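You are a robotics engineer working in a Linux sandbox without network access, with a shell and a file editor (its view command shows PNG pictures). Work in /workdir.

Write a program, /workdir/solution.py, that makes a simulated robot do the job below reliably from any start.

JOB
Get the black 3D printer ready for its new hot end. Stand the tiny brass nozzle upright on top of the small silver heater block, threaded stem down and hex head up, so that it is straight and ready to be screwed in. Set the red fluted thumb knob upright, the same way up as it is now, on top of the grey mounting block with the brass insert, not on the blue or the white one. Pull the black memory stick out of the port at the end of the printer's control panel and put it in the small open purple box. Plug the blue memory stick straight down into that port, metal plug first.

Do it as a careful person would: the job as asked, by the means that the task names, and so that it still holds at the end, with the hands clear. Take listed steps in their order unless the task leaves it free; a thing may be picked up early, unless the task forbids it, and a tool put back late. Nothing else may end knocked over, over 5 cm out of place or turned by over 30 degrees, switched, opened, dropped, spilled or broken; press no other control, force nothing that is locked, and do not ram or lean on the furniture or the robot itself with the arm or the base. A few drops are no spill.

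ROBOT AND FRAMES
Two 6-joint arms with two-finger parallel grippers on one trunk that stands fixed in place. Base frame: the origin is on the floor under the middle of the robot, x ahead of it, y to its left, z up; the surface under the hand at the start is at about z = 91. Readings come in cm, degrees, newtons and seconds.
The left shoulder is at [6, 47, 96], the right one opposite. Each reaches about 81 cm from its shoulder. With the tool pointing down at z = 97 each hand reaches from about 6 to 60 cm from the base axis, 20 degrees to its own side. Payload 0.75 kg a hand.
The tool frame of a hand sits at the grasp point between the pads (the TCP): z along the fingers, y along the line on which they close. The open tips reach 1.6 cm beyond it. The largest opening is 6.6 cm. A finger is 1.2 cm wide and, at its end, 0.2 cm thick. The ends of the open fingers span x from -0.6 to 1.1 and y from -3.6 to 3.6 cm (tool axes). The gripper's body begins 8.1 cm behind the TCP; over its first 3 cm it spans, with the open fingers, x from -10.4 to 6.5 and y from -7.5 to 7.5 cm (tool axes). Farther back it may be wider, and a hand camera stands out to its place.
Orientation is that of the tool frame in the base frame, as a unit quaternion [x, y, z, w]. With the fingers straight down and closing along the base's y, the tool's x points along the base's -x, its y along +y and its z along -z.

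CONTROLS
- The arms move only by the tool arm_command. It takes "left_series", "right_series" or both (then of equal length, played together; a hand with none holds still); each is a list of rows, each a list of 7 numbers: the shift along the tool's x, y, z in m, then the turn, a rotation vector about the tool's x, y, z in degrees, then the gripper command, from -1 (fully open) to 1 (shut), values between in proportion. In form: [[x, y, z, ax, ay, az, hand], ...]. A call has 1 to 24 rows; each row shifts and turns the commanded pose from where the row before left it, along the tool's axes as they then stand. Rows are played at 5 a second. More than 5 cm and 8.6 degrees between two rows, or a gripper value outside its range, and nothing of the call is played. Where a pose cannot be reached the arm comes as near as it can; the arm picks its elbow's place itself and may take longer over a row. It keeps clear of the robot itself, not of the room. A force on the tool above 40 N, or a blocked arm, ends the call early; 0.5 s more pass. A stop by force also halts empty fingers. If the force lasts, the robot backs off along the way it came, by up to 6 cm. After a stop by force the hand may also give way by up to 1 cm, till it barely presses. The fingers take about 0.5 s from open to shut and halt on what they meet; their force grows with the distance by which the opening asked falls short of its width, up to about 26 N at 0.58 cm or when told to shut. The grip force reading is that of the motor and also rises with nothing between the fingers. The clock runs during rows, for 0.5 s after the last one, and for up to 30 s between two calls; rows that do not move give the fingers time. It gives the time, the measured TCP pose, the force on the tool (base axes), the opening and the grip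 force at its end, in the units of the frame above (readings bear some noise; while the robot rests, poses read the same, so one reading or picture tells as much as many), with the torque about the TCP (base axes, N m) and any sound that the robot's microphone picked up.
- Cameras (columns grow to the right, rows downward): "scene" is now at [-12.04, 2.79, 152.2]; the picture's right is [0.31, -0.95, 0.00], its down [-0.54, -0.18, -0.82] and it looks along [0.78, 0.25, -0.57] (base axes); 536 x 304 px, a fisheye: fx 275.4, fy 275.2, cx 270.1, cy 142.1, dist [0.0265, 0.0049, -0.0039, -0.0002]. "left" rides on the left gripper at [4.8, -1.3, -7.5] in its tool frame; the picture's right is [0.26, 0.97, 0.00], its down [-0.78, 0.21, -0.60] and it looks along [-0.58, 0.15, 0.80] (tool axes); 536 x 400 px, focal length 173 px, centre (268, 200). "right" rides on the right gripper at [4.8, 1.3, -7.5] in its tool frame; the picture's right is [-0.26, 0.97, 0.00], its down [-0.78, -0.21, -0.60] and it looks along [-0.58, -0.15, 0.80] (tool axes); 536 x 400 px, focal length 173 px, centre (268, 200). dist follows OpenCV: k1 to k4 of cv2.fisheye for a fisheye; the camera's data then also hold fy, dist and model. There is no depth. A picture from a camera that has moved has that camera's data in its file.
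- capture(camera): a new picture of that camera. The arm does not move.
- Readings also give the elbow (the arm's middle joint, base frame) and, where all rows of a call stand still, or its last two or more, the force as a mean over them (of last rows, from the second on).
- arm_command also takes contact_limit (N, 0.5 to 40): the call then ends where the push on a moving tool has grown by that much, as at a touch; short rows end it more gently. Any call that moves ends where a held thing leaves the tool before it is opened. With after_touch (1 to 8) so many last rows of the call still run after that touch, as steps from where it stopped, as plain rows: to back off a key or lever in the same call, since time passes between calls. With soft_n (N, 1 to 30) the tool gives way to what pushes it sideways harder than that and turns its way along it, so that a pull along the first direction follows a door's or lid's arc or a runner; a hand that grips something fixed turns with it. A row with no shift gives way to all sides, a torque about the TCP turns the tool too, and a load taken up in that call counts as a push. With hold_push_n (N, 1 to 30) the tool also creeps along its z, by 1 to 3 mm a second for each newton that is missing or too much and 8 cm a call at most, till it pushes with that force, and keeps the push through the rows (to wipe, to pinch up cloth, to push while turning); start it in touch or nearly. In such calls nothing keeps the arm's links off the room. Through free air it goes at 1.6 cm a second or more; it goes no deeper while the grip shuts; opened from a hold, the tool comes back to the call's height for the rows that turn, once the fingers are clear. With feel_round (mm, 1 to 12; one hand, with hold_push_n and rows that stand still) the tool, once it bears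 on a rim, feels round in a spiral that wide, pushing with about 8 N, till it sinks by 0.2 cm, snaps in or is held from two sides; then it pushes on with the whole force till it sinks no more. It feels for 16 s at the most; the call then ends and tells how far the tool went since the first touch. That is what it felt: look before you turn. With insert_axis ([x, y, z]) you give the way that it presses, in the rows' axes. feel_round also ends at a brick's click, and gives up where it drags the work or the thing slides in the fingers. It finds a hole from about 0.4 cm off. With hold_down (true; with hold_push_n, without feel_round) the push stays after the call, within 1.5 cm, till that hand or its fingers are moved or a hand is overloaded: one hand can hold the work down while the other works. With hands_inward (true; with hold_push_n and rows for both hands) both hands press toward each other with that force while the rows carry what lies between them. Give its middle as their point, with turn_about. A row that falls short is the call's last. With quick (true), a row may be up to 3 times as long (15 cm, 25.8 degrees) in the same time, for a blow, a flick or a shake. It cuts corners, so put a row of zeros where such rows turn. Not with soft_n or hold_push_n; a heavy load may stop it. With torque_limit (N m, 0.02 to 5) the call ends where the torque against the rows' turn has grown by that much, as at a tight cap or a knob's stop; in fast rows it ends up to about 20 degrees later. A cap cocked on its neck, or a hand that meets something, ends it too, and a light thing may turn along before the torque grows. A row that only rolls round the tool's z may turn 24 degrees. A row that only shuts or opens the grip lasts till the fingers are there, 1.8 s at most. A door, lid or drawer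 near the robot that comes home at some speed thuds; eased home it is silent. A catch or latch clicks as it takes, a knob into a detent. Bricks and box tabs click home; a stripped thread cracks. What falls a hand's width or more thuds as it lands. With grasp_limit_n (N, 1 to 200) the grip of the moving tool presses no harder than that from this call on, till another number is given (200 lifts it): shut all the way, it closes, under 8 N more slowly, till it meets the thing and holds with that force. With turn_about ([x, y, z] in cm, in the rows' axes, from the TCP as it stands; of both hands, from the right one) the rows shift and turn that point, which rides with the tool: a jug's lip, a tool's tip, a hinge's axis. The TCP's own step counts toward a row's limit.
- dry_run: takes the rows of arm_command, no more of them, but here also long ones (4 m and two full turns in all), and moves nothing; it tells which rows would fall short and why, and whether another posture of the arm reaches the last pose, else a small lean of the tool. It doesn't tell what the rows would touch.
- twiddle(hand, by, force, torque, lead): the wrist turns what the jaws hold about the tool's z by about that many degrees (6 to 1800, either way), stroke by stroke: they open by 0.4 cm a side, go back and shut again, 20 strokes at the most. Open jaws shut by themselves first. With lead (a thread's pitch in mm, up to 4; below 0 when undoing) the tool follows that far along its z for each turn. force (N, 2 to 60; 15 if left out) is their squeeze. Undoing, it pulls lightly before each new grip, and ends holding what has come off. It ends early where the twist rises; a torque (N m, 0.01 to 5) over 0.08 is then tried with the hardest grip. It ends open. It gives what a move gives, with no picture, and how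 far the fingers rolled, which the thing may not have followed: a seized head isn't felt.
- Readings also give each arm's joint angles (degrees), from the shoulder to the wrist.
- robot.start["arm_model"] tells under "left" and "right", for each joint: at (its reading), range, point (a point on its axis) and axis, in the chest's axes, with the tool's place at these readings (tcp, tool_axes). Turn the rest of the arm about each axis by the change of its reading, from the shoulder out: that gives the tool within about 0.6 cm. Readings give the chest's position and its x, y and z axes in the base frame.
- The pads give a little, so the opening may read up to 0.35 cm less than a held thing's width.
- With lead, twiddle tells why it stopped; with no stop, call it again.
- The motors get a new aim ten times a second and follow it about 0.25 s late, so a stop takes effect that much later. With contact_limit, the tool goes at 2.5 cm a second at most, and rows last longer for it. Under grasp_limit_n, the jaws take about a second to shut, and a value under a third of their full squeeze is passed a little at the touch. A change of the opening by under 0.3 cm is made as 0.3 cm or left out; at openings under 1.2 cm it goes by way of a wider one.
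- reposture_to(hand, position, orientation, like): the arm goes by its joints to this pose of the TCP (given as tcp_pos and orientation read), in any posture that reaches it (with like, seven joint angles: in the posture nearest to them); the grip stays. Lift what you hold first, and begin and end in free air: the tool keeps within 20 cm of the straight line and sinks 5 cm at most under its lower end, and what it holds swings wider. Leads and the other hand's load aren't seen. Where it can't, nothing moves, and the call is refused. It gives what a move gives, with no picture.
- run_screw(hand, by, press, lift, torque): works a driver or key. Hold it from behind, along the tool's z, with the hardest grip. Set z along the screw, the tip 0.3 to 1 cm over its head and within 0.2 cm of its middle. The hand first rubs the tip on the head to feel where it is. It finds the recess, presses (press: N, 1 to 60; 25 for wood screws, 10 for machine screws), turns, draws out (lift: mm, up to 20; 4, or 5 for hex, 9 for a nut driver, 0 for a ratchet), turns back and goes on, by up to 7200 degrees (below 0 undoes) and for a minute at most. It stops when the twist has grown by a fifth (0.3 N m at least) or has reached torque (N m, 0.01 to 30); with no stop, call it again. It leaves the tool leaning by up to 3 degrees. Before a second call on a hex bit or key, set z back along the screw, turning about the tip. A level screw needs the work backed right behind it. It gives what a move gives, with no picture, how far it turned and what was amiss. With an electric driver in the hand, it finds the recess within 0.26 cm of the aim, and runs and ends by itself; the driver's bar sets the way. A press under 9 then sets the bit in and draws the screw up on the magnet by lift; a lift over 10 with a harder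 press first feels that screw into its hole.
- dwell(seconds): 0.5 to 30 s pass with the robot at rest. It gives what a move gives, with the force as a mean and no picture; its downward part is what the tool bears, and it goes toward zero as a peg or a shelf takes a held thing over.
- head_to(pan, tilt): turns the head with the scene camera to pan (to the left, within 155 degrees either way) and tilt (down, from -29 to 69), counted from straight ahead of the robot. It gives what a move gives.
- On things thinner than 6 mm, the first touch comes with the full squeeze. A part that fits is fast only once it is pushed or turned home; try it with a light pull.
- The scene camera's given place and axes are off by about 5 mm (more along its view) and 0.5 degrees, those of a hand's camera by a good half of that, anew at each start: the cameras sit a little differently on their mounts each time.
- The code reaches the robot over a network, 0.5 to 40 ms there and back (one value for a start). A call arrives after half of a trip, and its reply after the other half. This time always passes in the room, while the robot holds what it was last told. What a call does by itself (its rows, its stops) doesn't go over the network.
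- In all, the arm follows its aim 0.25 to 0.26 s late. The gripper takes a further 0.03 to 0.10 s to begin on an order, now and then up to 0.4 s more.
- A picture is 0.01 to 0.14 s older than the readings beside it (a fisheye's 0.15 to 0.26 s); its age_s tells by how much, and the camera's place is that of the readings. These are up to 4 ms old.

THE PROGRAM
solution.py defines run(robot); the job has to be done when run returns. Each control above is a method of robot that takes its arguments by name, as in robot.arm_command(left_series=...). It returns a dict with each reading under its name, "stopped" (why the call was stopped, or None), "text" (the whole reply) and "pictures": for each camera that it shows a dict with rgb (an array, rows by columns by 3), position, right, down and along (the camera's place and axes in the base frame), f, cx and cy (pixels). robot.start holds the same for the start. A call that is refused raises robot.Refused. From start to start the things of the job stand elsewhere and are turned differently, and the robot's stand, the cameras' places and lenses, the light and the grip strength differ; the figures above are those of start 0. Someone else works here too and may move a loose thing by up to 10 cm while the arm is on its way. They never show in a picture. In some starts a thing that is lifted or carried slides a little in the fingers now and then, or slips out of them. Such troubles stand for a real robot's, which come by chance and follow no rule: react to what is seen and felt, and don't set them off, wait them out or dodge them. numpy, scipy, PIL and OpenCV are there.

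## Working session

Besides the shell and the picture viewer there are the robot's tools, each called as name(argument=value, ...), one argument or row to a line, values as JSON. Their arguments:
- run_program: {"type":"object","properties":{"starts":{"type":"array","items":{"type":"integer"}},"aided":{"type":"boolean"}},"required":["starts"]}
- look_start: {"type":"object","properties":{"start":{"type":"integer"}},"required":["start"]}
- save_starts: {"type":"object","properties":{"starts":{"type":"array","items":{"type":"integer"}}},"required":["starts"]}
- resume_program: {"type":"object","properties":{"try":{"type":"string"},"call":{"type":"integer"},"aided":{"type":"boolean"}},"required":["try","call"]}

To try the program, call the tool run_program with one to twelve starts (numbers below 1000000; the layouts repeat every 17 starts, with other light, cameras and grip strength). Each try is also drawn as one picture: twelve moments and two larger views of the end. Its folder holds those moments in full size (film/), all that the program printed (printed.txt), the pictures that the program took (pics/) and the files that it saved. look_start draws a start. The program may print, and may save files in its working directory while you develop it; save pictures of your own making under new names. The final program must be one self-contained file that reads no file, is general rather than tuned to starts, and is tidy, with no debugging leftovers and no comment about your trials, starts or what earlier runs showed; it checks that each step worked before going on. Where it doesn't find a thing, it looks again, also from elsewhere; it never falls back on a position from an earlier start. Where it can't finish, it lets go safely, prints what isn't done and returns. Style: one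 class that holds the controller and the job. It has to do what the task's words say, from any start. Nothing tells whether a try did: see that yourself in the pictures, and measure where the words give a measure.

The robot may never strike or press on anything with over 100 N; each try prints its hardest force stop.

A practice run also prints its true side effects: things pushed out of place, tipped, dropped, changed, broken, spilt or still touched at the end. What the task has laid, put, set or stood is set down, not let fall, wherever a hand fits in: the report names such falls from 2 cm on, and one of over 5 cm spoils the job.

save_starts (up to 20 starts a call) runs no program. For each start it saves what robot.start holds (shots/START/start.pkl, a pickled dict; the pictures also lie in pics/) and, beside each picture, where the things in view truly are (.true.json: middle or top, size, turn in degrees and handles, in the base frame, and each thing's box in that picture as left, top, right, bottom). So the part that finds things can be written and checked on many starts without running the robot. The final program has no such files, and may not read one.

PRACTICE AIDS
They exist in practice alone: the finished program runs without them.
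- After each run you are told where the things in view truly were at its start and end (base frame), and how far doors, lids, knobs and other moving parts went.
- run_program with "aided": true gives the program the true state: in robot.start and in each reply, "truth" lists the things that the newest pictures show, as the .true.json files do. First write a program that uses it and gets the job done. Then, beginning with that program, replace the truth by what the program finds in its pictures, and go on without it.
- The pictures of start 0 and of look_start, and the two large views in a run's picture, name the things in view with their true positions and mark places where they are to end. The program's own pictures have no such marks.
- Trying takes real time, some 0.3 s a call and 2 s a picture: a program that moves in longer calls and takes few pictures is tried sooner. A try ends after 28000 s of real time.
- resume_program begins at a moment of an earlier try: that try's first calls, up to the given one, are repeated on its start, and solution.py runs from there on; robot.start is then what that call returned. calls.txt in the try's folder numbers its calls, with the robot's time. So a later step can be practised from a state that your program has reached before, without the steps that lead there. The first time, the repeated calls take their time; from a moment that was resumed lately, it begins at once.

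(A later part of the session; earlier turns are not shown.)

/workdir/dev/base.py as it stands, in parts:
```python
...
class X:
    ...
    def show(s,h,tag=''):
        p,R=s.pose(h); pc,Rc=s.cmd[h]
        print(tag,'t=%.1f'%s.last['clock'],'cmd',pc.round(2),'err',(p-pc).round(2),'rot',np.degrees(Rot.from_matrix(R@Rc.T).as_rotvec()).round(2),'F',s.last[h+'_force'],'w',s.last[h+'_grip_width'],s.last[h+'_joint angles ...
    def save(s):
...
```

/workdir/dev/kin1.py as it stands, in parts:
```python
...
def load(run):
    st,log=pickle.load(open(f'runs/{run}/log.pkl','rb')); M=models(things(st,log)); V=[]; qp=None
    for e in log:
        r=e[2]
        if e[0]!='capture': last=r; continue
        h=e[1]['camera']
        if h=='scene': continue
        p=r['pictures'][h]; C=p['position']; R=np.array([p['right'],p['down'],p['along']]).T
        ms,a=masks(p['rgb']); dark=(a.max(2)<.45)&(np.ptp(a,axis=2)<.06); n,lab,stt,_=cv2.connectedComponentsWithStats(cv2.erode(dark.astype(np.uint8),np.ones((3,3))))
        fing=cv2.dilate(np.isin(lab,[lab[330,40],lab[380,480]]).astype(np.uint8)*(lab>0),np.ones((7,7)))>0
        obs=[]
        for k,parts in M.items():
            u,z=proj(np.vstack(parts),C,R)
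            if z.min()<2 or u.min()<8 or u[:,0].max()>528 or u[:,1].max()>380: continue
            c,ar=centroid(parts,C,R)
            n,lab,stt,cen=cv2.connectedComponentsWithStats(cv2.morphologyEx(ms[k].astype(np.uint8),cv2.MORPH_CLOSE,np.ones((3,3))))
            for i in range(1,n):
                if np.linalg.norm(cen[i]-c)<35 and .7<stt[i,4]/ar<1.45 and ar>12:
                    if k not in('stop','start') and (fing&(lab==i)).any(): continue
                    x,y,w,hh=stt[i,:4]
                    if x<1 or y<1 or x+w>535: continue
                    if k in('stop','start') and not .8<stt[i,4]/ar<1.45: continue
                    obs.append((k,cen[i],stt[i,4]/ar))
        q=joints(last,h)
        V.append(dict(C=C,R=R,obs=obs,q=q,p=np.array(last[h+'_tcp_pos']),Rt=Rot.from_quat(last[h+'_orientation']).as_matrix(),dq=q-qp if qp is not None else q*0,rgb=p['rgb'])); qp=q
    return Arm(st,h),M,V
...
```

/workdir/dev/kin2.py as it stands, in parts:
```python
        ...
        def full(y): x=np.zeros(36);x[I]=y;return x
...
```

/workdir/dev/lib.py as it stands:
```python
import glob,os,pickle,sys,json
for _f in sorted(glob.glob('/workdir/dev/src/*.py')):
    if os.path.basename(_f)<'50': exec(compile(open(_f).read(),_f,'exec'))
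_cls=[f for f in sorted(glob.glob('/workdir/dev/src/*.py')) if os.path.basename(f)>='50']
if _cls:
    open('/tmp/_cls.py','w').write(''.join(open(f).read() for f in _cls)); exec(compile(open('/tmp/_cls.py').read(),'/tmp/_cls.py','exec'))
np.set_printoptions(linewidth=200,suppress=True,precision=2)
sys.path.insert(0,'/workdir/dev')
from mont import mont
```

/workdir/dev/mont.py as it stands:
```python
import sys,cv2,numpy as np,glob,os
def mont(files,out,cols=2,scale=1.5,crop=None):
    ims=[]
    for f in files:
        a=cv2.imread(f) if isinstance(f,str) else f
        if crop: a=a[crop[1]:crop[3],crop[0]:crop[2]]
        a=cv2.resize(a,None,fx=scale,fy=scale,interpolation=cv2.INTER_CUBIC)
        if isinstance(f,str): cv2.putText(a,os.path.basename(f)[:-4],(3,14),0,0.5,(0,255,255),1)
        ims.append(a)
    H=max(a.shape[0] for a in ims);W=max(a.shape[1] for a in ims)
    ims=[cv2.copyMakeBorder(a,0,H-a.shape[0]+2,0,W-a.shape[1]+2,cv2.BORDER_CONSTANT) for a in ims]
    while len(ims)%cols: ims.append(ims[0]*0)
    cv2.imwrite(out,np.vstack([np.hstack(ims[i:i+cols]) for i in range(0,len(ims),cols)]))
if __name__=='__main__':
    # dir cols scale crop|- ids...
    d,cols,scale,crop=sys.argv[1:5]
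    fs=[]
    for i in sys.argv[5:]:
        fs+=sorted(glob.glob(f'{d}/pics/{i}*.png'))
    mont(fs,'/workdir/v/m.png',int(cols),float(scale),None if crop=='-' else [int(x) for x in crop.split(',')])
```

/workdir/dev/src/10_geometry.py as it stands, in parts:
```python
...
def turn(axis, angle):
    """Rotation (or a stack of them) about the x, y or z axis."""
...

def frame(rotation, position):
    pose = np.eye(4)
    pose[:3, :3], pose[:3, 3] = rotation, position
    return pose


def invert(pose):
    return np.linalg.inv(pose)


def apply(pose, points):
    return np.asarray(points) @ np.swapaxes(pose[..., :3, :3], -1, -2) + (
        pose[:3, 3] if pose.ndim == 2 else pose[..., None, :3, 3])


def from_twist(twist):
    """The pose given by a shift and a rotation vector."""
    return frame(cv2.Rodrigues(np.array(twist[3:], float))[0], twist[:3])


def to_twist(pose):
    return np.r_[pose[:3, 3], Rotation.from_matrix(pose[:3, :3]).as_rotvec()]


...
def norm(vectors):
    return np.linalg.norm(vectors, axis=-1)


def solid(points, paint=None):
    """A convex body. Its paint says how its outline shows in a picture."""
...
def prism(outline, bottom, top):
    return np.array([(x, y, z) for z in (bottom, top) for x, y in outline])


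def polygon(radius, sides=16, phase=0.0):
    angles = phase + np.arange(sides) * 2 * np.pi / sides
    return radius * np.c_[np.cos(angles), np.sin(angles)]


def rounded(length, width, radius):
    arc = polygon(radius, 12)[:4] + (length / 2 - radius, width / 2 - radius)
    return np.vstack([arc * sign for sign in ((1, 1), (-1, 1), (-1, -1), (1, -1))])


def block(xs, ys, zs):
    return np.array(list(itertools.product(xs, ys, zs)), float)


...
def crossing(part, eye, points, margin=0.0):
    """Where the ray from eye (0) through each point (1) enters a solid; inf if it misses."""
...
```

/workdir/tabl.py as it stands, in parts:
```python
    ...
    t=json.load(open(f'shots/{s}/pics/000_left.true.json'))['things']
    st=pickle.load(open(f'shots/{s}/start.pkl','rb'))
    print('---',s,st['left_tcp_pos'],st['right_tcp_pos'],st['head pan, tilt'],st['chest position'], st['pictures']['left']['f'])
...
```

```bash
cd /workdir; cat > dev/src/30_vision.py <<'E'
# ---------------------------------------------------------------- vision


def make_view(name, picture):
    """A picture with its colours scaled so that the bench is white, and its lens."""
    image = picture["rgb"].astype(np.float32)
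    smooth = cv2.blur(image, (5, 5))
    upper = smooth[:len(smooth) * 2 // 3].reshape(-1, 3)
    level = upper.min(1)
    bench = upper[(level >= 0.8 * np.percentile(level, 97)) & (level >= 0.6 * upper.max(1))]
    white = np.median(bench, 0) if len(bench) else np.full(3, 200.0)
    axes = Rotation.from_matrix(np.transpose([picture[key] for key in ("right", "down", "along")]))
    return SimpleNamespace(
        camera=name, image=image / white.astype(np.float32), size=np.array(image.shape[1::-1]),
        read=frame(axes.as_matrix(), picture["position"]),
        focal=np.array([picture["f"], picture.get("fy", picture["f"])]),
        centre=np.array([picture["cx"], picture["cy"]]) - 0.5,
        fisheye=np.array(picture["dist"]) if picture.get("model") == "fisheye" else None)


def project(view, points):
    """Pixels of points given in the camera's frame."""
    flat = points[..., :2] / np.maximum(points[..., 2:], 0.05)
    if view.fisheye is not None:
        radius = np.maximum(norm(flat), 1e-9)
        angle = np.arctan(radius)
        flat = flat * (angle * np.polyval([*view.fisheye[::-1], 1], angle ** 2) / radius)[..., None]
    return flat * view.focal + view.centre


def sight_line(view, pixels):
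    """Directions, in the camera's frame, in which pixels look."""
    flat = (np.asarray(pixels, float) - view.centre) / view.focal
    if view.fisheye is not None:
        angle = radius = np.maximum(norm(flat), 1e-9)
        for _ in range(5):
            angle = radius / np.polyval([*view.fisheye[::-1], 1], angle ** 2)
        flat = flat * (np.tan(np.minimum(angle, 1.5)) / radius)[..., None]
    return np.concatenate([flat, np.ones_like(flat[..., :1])], -1)


def in_picture(view, pixels, border=2):
    return ((pixels >= border) & (pixels <= view.size - 1 - border)).all(-1)


def sample(image, pixels):
    grid = np.asarray(pixels, np.float32).reshape(-1, pixels.shape[-2], 2)
    values = cv2.remap(image, grid, None, cv2.INTER_LINEAR, borderMode=cv2.BORDER_REPLICATE)
    return values.reshape(pixels.shape[:-1] + image.shape[2:])


def outline(view, shape, relative, spacing=2.0):
    """Points along the visible edges of a shape whose pose in the camera's frame is given.

    Each has its place on the shape, its pixel, the outward normal there, the colour
    mix that tells the shape from its ground, and whether that is higher inside.
    """
    eye, found = invert(relative)[:3, 3], []
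    for part in shape:
        if part.paint is None:
            continue
        paint = PAINTS[part.paint]
        facing = (part.planes @ np.r_[eye, 1] > 0)[part.faces]
        rim = facing[:, 0] != facing[:, 1]
        crease = facing.all(1) & (np.prod(part.planes[part.faces, :3], 1).sum(1) < paint.creases)
        ends, rim = part.points[part.ends[rim | crease]], rim[rim | crease]
        seen = apply(relative, ends)
        ahead = (seen[..., 2] > 1).all(1)
        ends, rim, tips = ends[ahead], rim[ahead], project(view, seen[ahead])
        run = tips[:, 1] - tips[:, 0]
        length = np.minimum(norm(run), 60 * spacing)
        counts = np.diff(np.round(np.r_[0, np.cumsum(length)] / spacing)).astype(int)
        edge = np.repeat(np.arange(len(ends)), counts)
        share = (np.arange(len(edge)) - (np.cumsum(counts) - counts)[edge] + 0.5) / counts[edge]
        points = ends[edge, 0] + share[:, None] * (ends[edge, 1] - ends[edge, 0])
        pixels = project(view, apply(relative, points))
        normals = run[edge, ::-1] * (1, -1) / norm(run[edge])[:, None]
        inward = project(view, apply(relative, part.points.mean(0))) - pixels
        normals *= -np.sign((normals * inward).sum(1, keepdims=True))
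        keep = np.ones(len(points), bool)
        for other in shape:
            if other is not part and len(points):
                entry = crossing(other, eye, points, 0.01)
                keep &= entry == np.inf if other.paint == part.paint else entry > 0.97
        found.append((points[keep], pixels[keep], normals[keep], np.tile(paint.mix, (keep.sum(), 1)),
                      (rim[edge] & paint.signed)[keep]))
    return SimpleNamespace(**dict(zip(("points", "pixels", "normals", "mix", "signed"),
                                      map(np.concatenate, zip(*found)))))


def select(edges, keep):
    return SimpleNamespace(**{name: values[keep] for name, values in vars(edges).items()})


def trace(view, edges, reach):
    """How far outward each edge point shows in the picture (px), and how strongly."""
    steps = np.arange(-reach - 1, reach + 1.01, 0.5)
    colours = sample(view.image, edges.pixels[:, None] + steps[:, None] * edges.normals[:, None])
    profile = np.einsum("nsc,nc->ns", colours, edges.mix)
    slope = (profile[:, :-3] - profile[:, 3:]) / 1.5
    slope = np.where(edges.signed[:, None], slope, np.abs(slope))
    steps = (steps[:-3] + steps[3:]) / 2
    best = (slope * np.exp(-0.5 * (steps / reach) ** 2)).argmax(1)
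    rows = np.arange(len(best))
    for _ in range(2):
        best = np.clip(best, 1, len(steps) - 2)
        best += (slope[rows, best + 1] > slope[rows, best]).astype(int) - (slope[rows, best - 1] > slope[rows, best])
    best = np.clip(best, 1, len(steps) - 2)
    before, peak, after = (slope[rows, best + k] for k in (-1, 0, 1))
    vertex = 0.5 * (after - before) / np.maximum(2 * peak - before - after, 1e-6)
    return steps[best] + 0.5 * np.clip(vertex, -1, 1), np.where(np.abs(vertex) <= 1, peak, 0)


def edge_jacobian(view, edges, relative):
    """Outward motion (px) of each edge point for a twist of the shape in its own frame."""
    seen = apply(relative, edges.points)
    pull = np.stack([((project(view, seen + 1e-3 * axis) - project(view, seen)) * edges.normals).sum(1)
                     for axis in relative[:3, :3].T], 1) / 1e-3
    return np.hstack([pull, np.cross(edges.points, pull)])
E
cat > dev/src/20_shapes.py <<'E'
# ---------------------------------------------------------------- what things look like


def paint(mix, signed=True, creases=-2.0):
    return SimpleNamespace(mix=np.array(mix, float), signed=signed, creases=creases)


PAINTS = {
    "red": paint((1, -0.7, -0.5)),
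    "blue": paint((-1, 0, 0.9)),
    "purple": paint((0, -1.2, 0.9)),
    "brass": paint((0.6, 0.4, -1.1)),
    "orange": paint((1, 0, -1)),
    "green": paint((-1, 1.5, -0.5)),
    "cyan": paint((-1, 0, 1)),
    "dark": paint((-0.33, -0.33, -0.33)),
    "light": paint((0.33, 0.33, 0.33)),
    "metal": paint((-0.33, -0.33, -0.33), creases=0.5),
    "faint": paint((1, 1, 1), signed=False, creases=0.5),
}
E
cat > dev/fing.py <<'E'
exec(open('/workdir/dev/lib.py').read())
from scipy.optimize import least_squares
def tool(r,h): return frame(Rotation.from_quat(r[h+'_orientation']).as_matrix(),r[h+'_tcp_pos'])
V=[]
for s in range(17):
    st=pickle.load(open(f'shots/{s}/start.pkl','rb'))
    for h in('left','right'):
        v=make_view(h,st['pictures'][h]); v.mount=invert(tool(st,h))@v.read; v.w=st[h+'_grip_width']; v.key=(s,h); V.append(v)
nom={}
for h in('left','right'):
    M=[v.mount for v in V if v.camera==h]; nom[h]=frame(Rotation.from_matrix([m[:3,:3] for m in M]).mean().as_matrix(),np.mean([m[:3,3] for m in M],0))
    print(h,nom[h].round(4).tolist(),np.std([to_twist(invert(nom[h])@m) for m in M],0)*[1,1,1,57,57,57])
st,log=pickle.load(open('runs/003_start5/log.pkl','rb'))
for e in log:
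    if e[0]!='capture': last=e[2]
    elif e[1]['camera']=='left' and last['left_grip_width']>.3:
        v=make_view('left',e[2]['pictures']['left']); v.mount=invert(tool(last,'left'))@v.read; v.w=last['left_grip_width']; v.key=(5,'left'); V.append(v)
print([ (v.mount[:3,3].round(2)) for v in V if v.key==(5,'left')])
keys=sorted({v.key for v in V})
def fingers(p,w):
    xa,xb,t0,xc,xd,yi,yo,y0,xe,xf=p
    P=np.array([(x,y,1.6) for x in(xa,xb) for y in(y0,y0+t0)]+[(xc,yi,-2),(xd,yi,-2),(xe,yo,-2),(xf,yo,-2)])+[0,w/2,0]
    return [P,P*[1,-1,1]]
p=np.array([-.2,.9,.15,-.9,1.9,.3,1.2,0,-.9,1.9]); m=np.zeros((len(keys),6))
def rel(v,m): return invert(v.mount@from_twist(m[keys.index(v.key)]))
for it,reach in enumerate((10,8,6,4,3,2,2)):
    O=[]
    for v in V:
        for k,P in enumerate(fingers(p,v.w)):
            sh=[solid(P,'dark')]; e=outline(v,sh,rel(v,m),1.5); e=select(e,e.points[:,2]>-1.9)
            if len(e.points)==0: continue
            d,s=trace(v,e,reach); 
            # barycentric weights on the edge
            W=np.zeros((len(d),8))
            for i,x in enumerate(e.points):
                best=None
                for a,b in sh[0].ends:
                    t=(x-P[a])@(P[b]-P[a])/((P[b]-P[a])@(P[b]-P[a]))
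                    if norm(P[a]+t*(P[b]-P[a])-x)<1e-6: W[i,a]=1-t;W[i,b]=t;break
            g=s>0.1
            O.append((v,k,W[g],e.pixels[g]+d[g,None]*e.normals[g],e.normals[g]))
    def f(x):
        pp=x[:10];mm=x[10:].reshape(-1,6)*[1,1,1,DEG,DEG,DEG]
        R={id(v):rel(v,mm) for v in V}
        return np.concatenate([((project(v,apply(R[id(v)],W@fingers(pp,v.w)[k]))-u)*n).sum(1)*.6 for v,k,W,u,n in O]+[(x[10:].reshape(-1,6)/[.25,.25,.3,.3,.3,.3]).ravel(),(pp-p)/.3])
    x=np.r_[p,(m/[1,1,1,DEG,DEG,DEG]).ravel()]
    for _ in range(2):
        r=f(x); J=np.array([(f(x+e*1e-3)-r)/1e-3 for e in np.eye(len(x))]).T
        w=1/(1+(r/(reach*.2))**2); w[-len(x):]=1
        x=x-np.linalg.solve(J.T@(J*w[:,None]),J.T@(w*r))
    p=x[:10];m=x[10:].reshape(-1,6)*[1,1,1,DEG,DEG,DEG]
    print(p,np.median(abs(f(x)[:-len(x)]))/.6,len(r))
print(x[10:].reshape(-1,6).std(0),x[10:].reshape(-1,6).mean(0))
for k in [(0,'left'),(7,'left'),(14,'right'),(5,'left')]:
    v=[v for v in V if v.key==k][0]; print(k,v.mount[:3,:3]@m[keys.index(k)][:3],m[keys.index(k)][3:]/DEG)
ims=[]
for v in [V[0],V[1],V[-5],V[-2]]:
    k=2.5;b=cv2.resize((np.clip(v.image,0,1)**.6*255).astype(np.uint8)[100:400,:,::-1],None,fx=k,fy=k,interpolation=cv2.INTER_CUBIC)
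    for P in fingers(p,v.w):
        e=outline(v,[solid(P,'dark')],rel(v,m),3)
        for u in e.pixels: cv2.circle(b,(int((u[0]+.5)*k),int((u[1]-100+.5)*k)),1,(0,0,255),-1)
    ims.append(b[:,200:1100])
mont(ims,'v/m.png',2,0.85)
E
python3 dev/fing.py
```

```text
left [[0.2561, -0.7759, -0.5766, 4.8082], [0.9667, 0.2054, 0.153, -1.2721], [-0.0003, -0.5965, 0.8026, -7.414], [0.0, 0.0, 0.0, 1.0]] [0.05 0.04 0.03 0.05 0.07 0.05]
right [[-0.2561, -0.7756, -0.5769, 4.8152], [0.9666, -0.2058, -0.1525, 1.2739], [-0.0004, -0.5967, 0.8024, -7.5795], [0.0, 0.0, 0.0, 1.0]] [0.03 0.03 0.02 0.06 0.04 0.07]
[array([ 4.87, -1.24, -7.41]), array([ 4.86, -1.22, -7.42]), array([ 4.82, -1.24, -7.44]), array([ 4.83, -1.25, -7.43]), array([ 4.83, -1.24, -7.43]), array([ 4.83, -1.25, -7.43]), array([ 4.82, -1.23, -7.43]), array([ 4.83, -1.23, -7.43])]
[-0.1   0.87  0.16 -1.31  1.77  0.35  1.52  0.   -0.9   1.73] 0.23366443446736618 6563
[-0.11  0.87  0.13 -1.38  1.77  0.36  1.66  0.02 -0.9   1.64] 0.15557799539215114 7644
[-0.12  0.87  0.13 -1.39  1.77  0.36  1.67  0.02 -0.9   1.62] 0.14576905308086074 7690
[-0.12  0.86  0.14 -1.39  1.77  0.36  1.66  0.02 -0.9   1.61] 0.13460640373095262 7571
[-0.13  0.86  0.14 -1.39  1.77  0.36  1.66  0.02 -0.9   1.61] 0.1289977339563605 7473
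[-0.13  0.85  0.14 -1.4   1.77  0.36  1.68  0.02 -0.9   1.6 ] 0.12648522515596172 7407
[-0.13  0.85  0.14 -1.4   1.77  0.36  1.68  0.02 -0.9   1.6 ] 0.12540890196170418 7433
[0.17 0.17 0.39 0.09 0.07 0.18] [-0.04 -0.01  0.03  0.01 -0.    0.02]
(0, 'left') [ 0.4   0.04 -0.27] [ 0.13  0.09 -0.17]
(7, 'left') [ 0.23 -0.06 -0.37] [-0.12  0.02  0.02]
(14, 'right') [ 0.31 -0.09 -0.35] [-0.   -0.05  0.09]
(5, 'left') [-0.25  0.28  0.27] [ 0.14  0.06 -0.19]
```

View /workdir/v/m.png

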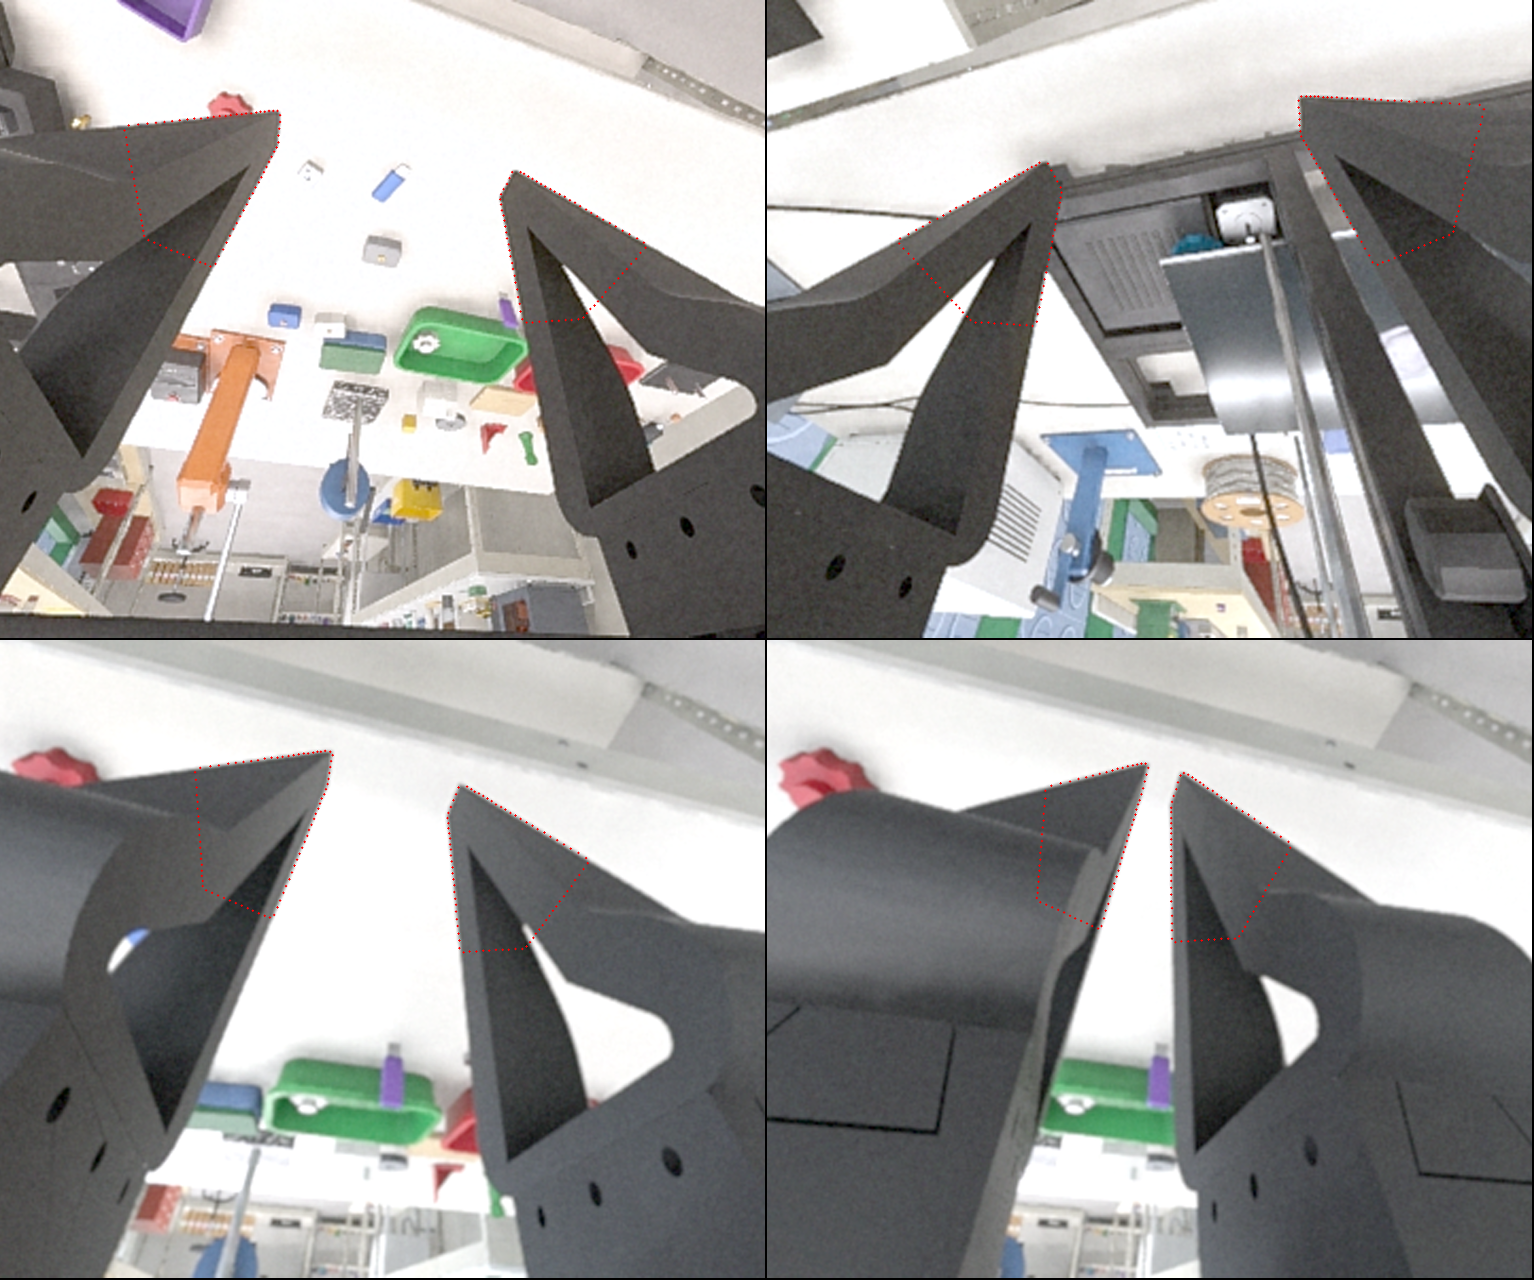

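```bash
cd /workdir; cat >> dev/src/20_shapes.py <<'E'

BENCH = 91.0


def knob_shape(tip=1.93, lobe=0.27, disc=1.0, boss=0.85):
    square = [(tip * a - lobe * s * b, tip * b + lobe * s * a) for a, b in polygon(1, 4) for s in (1, -1)]
    plate = prism(square, 0, disc)
    return [solid(plate, "red"), solid(apply(turn("z", np.pi / 4), plate), "red"),
            solid(prism(polygon(boss), disc, 2.0), "red")]


def nozzle_shape(stem=0.27, low=1.1, high=1.5, head=0.47):
    cap = np.vstack([prism(polygon(head, 12), low, high), prism(polygon(0.08, 12), 1.9, 2.0)])
    return [solid(prism(polygon(stem, 12), 0, low), "brass"), solid(cap, "brass")]


def stick_shape(colour, width=1.8, thick=0.9, plug=1.2, bevel=0.15):
    """Upright, with the end of its plug at the origin."""
    return [solid(prism(rounded(width, thick, bevel), plug, 5.2), colour),
            solid(block((-0.6, 0.6), (-0.225, 0.225), (0, plug)))]


def heater_shape(side=2.0, high=1.1):
    return [solid(prism(rounded(side, side, 0.1), 0, high), "metal")]


def mount_shape(length=4.4, width=3.2, radius=0.45, bevel=0.15, high=2.0):
    return [solid(np.vstack([prism(rounded(length, width, radius), bevel, high - bevel),
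                             prism(rounded(length - 2 * bevel, width - 2 * bevel, radius - bevel), 0, high)]), "dark")]


def box_shape(length=7.2, width=5.2, radius=0.6, high=2.6):
    return [solid(prism(rounded(length, width, radius), 0, high), "purple")]


def fingers_shape(width):
    """Both fingers, their ends first, in the tool frame."""
    neck = np.array([(-1.4, 0.36, -2), (1.77, 0.36, -2), (-1.4, 1.68, -2), (1.6, 1.68, -2)])
    end = np.vstack([block((-0.13, 0.85), (0.02, 0.16), [1.6]), neck])
    root = np.vstack([neck, block((-2.1, 3.0), (0.55, 2.3), (-3.6, -4.8)), block((-2.2, 2.2), (0.7, 2.4), [-8.1])])
    return [solid((points + (0, width / 2, 0)) * (1, side, 1), colour)
            for points, colour in ((end, "dark"), (root, None)) for side in (1, -1)]


def palm_shape(hand):
    """Rail, motor, camera and bracket, in the tool frame."""
    side = -1.3 if hand == "left" else 1.3
    return [solid(block((-2.3, 2.3), (-7.5, 7.5), (-11.2, -8.1))),
            solid(block((-2.8, 2.8), (-2.8, 2.8), (-20, -11))),
            solid(block((-10.4, -2), (-2.7, 2.7), (-14.5, -9.6))),
            solid(block((2, 6.5), (side - 1.2, side + 1.2), (-9.8, -7.4)))]
E
cat >> dev/lib.py <<'E'
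def tool(r,h): return frame(Rotation.from_quat(r[h+'_orientation']).as_matrix(),r[h+'_tcp_pos'])
def canvas(v,k=2.,gamma=.7,top=1.15):
    return cv2.resize(((np.clip(v.image/top,0,1))**gamma*255).astype(np.uint8)[:,:,::-1],None,fx=k,fy=k,interpolation=cv2.INTER_CUBIC)
def wire(b,v,shape,rel,k,col=(0,255,0),allp=False):
    eye=invert(rel)[:3,3]
    for p in shape:
        f=(p.planes@np.r_[eye,1]>0)[p.faces]; sharp=np.prod(p.planes[p.faces,:3],1).sum(1)<.75
        for e in p.points[p.ends[(f[:,0]!=f[:,1])|(f.all(1)&sharp)]]:
            s=apply(rel,np.linspace(e[0],e[1],8)); s=s[s[:,2]>.5]
            if len(s)>1:
                u=np.clip((project(v,s)+.5)*k-.5,-2e4,2e4); cv2.polylines(b,[(u*16).astype(np.int32)],False,col,1,cv2.LINE_AA,4)
def dots(b,px,k,col=(0,0,255)):
    for u in px: cv2.circle(b,(int((u[0]+.5)*k),int((u[1]+.5)*k)),1,col,-1)
def crop(b,c,r,k,flip=False):
    b=cv2.copyMakeBorder(b,*[int(r*k)*2]*4,0); x,y=(np.array(c)*k+int(r*k)*2).astype(int); R=int(r*k)
    b=b[max(y-R,0):y+R,max(x-R,0):x+R]; return b[::-1,::-1].copy() if flip else b
E
python3 - <<'E'
exec(open('/workdir/dev/lib.py').read())
st,log=pickle.load(open('runs/003_start5/log.pkl','rb')); ims=[]
for e in log:
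    if e[0]!='capture': last=e[2]
    elif e[1]['camera']=='right':
        v=make_view('right',e[2]['pictures']['right']); T=tool(last,'left'); k=2.2
        b=canvas(v,k); rel=invert(v.read)@T
        wire(b,v,fingers_shape(last['left_grip_width'])+palm_shape('left'),rel,k)
        ims.append(crop(b,project(v,apply(rel,(-1,0,-8))),115,k,True))
mont([ims[i] for i in (0,2,4,6,7,8)],'v/m.png',3,1)
E
```

```text
(no output)
```

View /workdir/v/m.png

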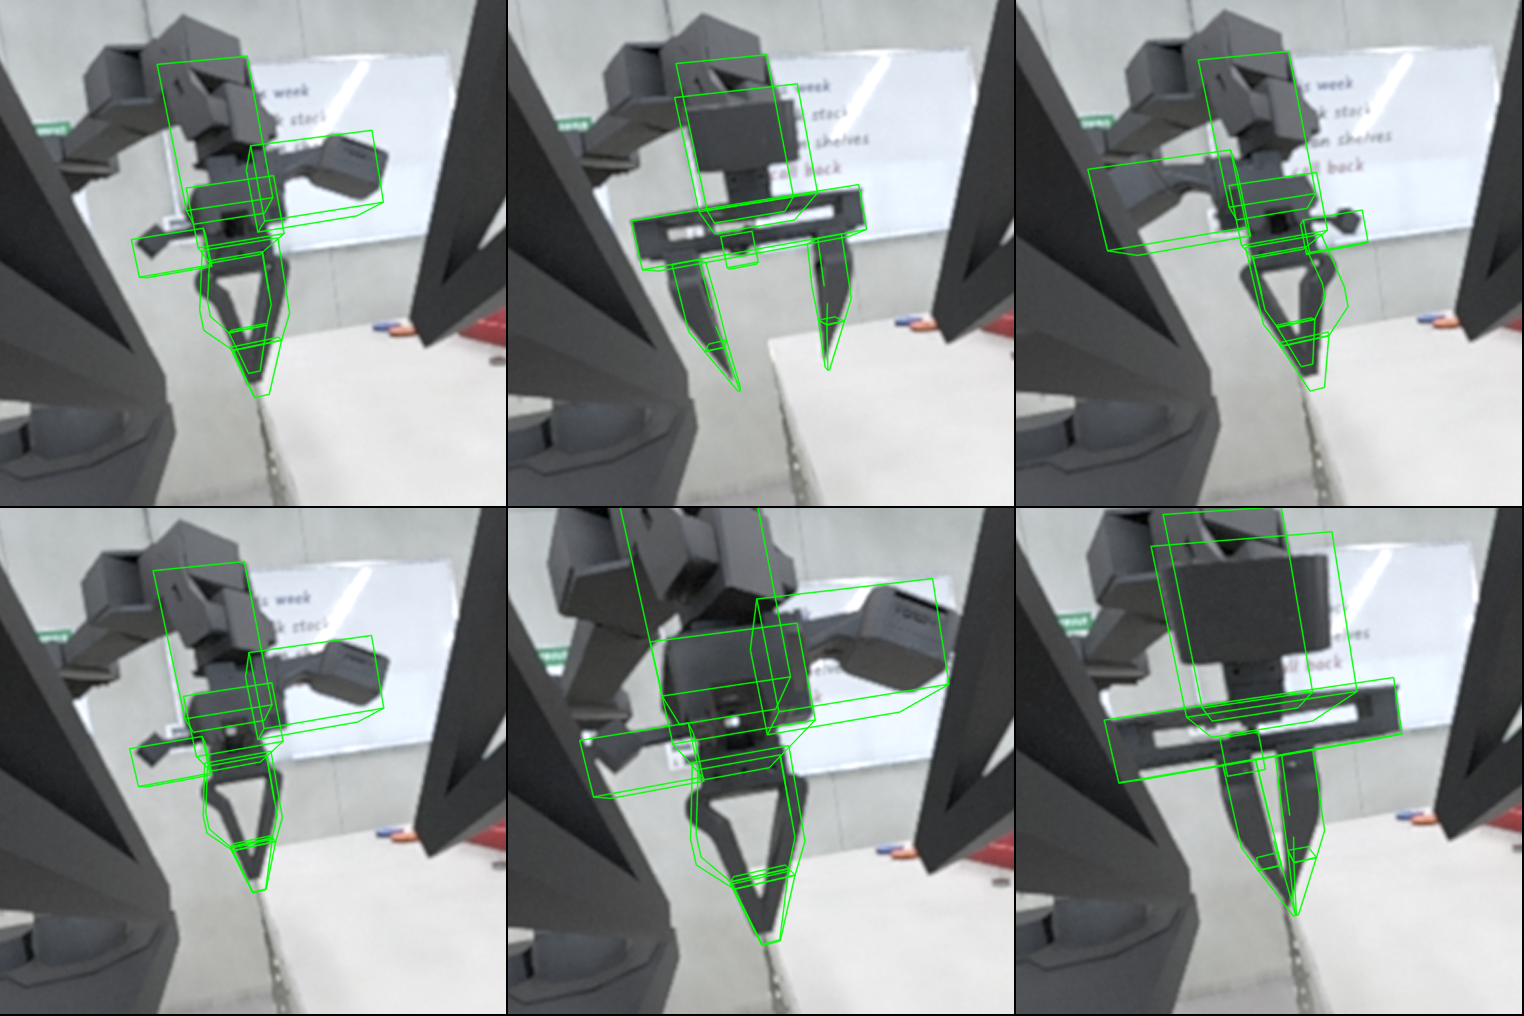

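```bash
cd /workdir; ls -la . dev dev/src
```

```text
.:
total 48
drwxr-xr-x  8 agent agent 4096 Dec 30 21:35 .
drwxr-xr-x 22 root  root  4096 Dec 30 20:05 ..
drwxr-xr-x  3 agent agent 4096 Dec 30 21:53 dev
drwxr-xr-x  2 agent agent 4096 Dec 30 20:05 pics
drwxr-xr-x  8 agent agent 4096 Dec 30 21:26 runs
drwxr-xr-x 19 agent agent 4096 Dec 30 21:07 shots
-rw-r--r--  1 agent agent 4313 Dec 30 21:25 solution.py
drwxr-xr-x  3 agent agent 4096 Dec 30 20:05 start0
-rw-r--r--  1 agent agent  444 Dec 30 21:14 tabl.py
drwxr-xr-x  2 agent agent 4096 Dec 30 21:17 v

dev:
total 76
drwxr-xr-x 3 agent agent 4096 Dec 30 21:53 .
drwxr-xr-x 8 agent agent 4096 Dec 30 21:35 ..
-rw-r--r-- 1 agent agent 3358 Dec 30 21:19 base.py
-rw-r--r-- 1 agent agent  847 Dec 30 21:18 chk.py
-rw-r--r-- 1 agent agent  967 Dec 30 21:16 e1.py
-rw-r--r-- 1 agent agent  970 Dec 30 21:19 e2.py
-rw-r--r-- 1 agent agent 1416 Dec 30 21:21 e3.py
-rw-r--r-- 1 agent agent  955 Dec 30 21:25 e4.py
-rw-r--r-- 1 agent agent 3500 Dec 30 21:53 fing.py
-rw-r--r-- 1 agent agent  583 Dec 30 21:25 fr.py
-rw-r--r-- 1 agent agent 1193 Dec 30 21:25 fr2.py
-rw-r--r-- 1 agent agent  759 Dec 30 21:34 fr3.py
-rw-r--r-- 1 agent agent 4696 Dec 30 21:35 kin1.py
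-rw-r--r-- 1 agent agent 1822 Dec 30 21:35 kin2.py
-rw-r--r-- 1 agent agent 1591 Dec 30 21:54 lib.py
-rw-r--r-- 1 agent agent 1015 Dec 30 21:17 mont.py
-rw-r--r-- 1 agent agent 1090 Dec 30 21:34 plot.py
drwxr-xr-x 2 agent agent 4096 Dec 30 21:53 src

dev/src:
total 32
drwxr-xr-x 2 agent agent 4096 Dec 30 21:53 .
drwxr-xr-x 3 agent agent 4096 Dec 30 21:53 ..
-rw-r--r-- 1 agent agent  300 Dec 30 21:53 00_head.py
-rw-r--r-- 1 agent agent 8128 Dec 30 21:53 10_geometry.py
-rw-r--r-- 1 agent agent 3006 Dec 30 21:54 20_shapes.py
-rw-r--r-- 1 agent agent 6083 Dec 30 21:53 30_vision.py
```

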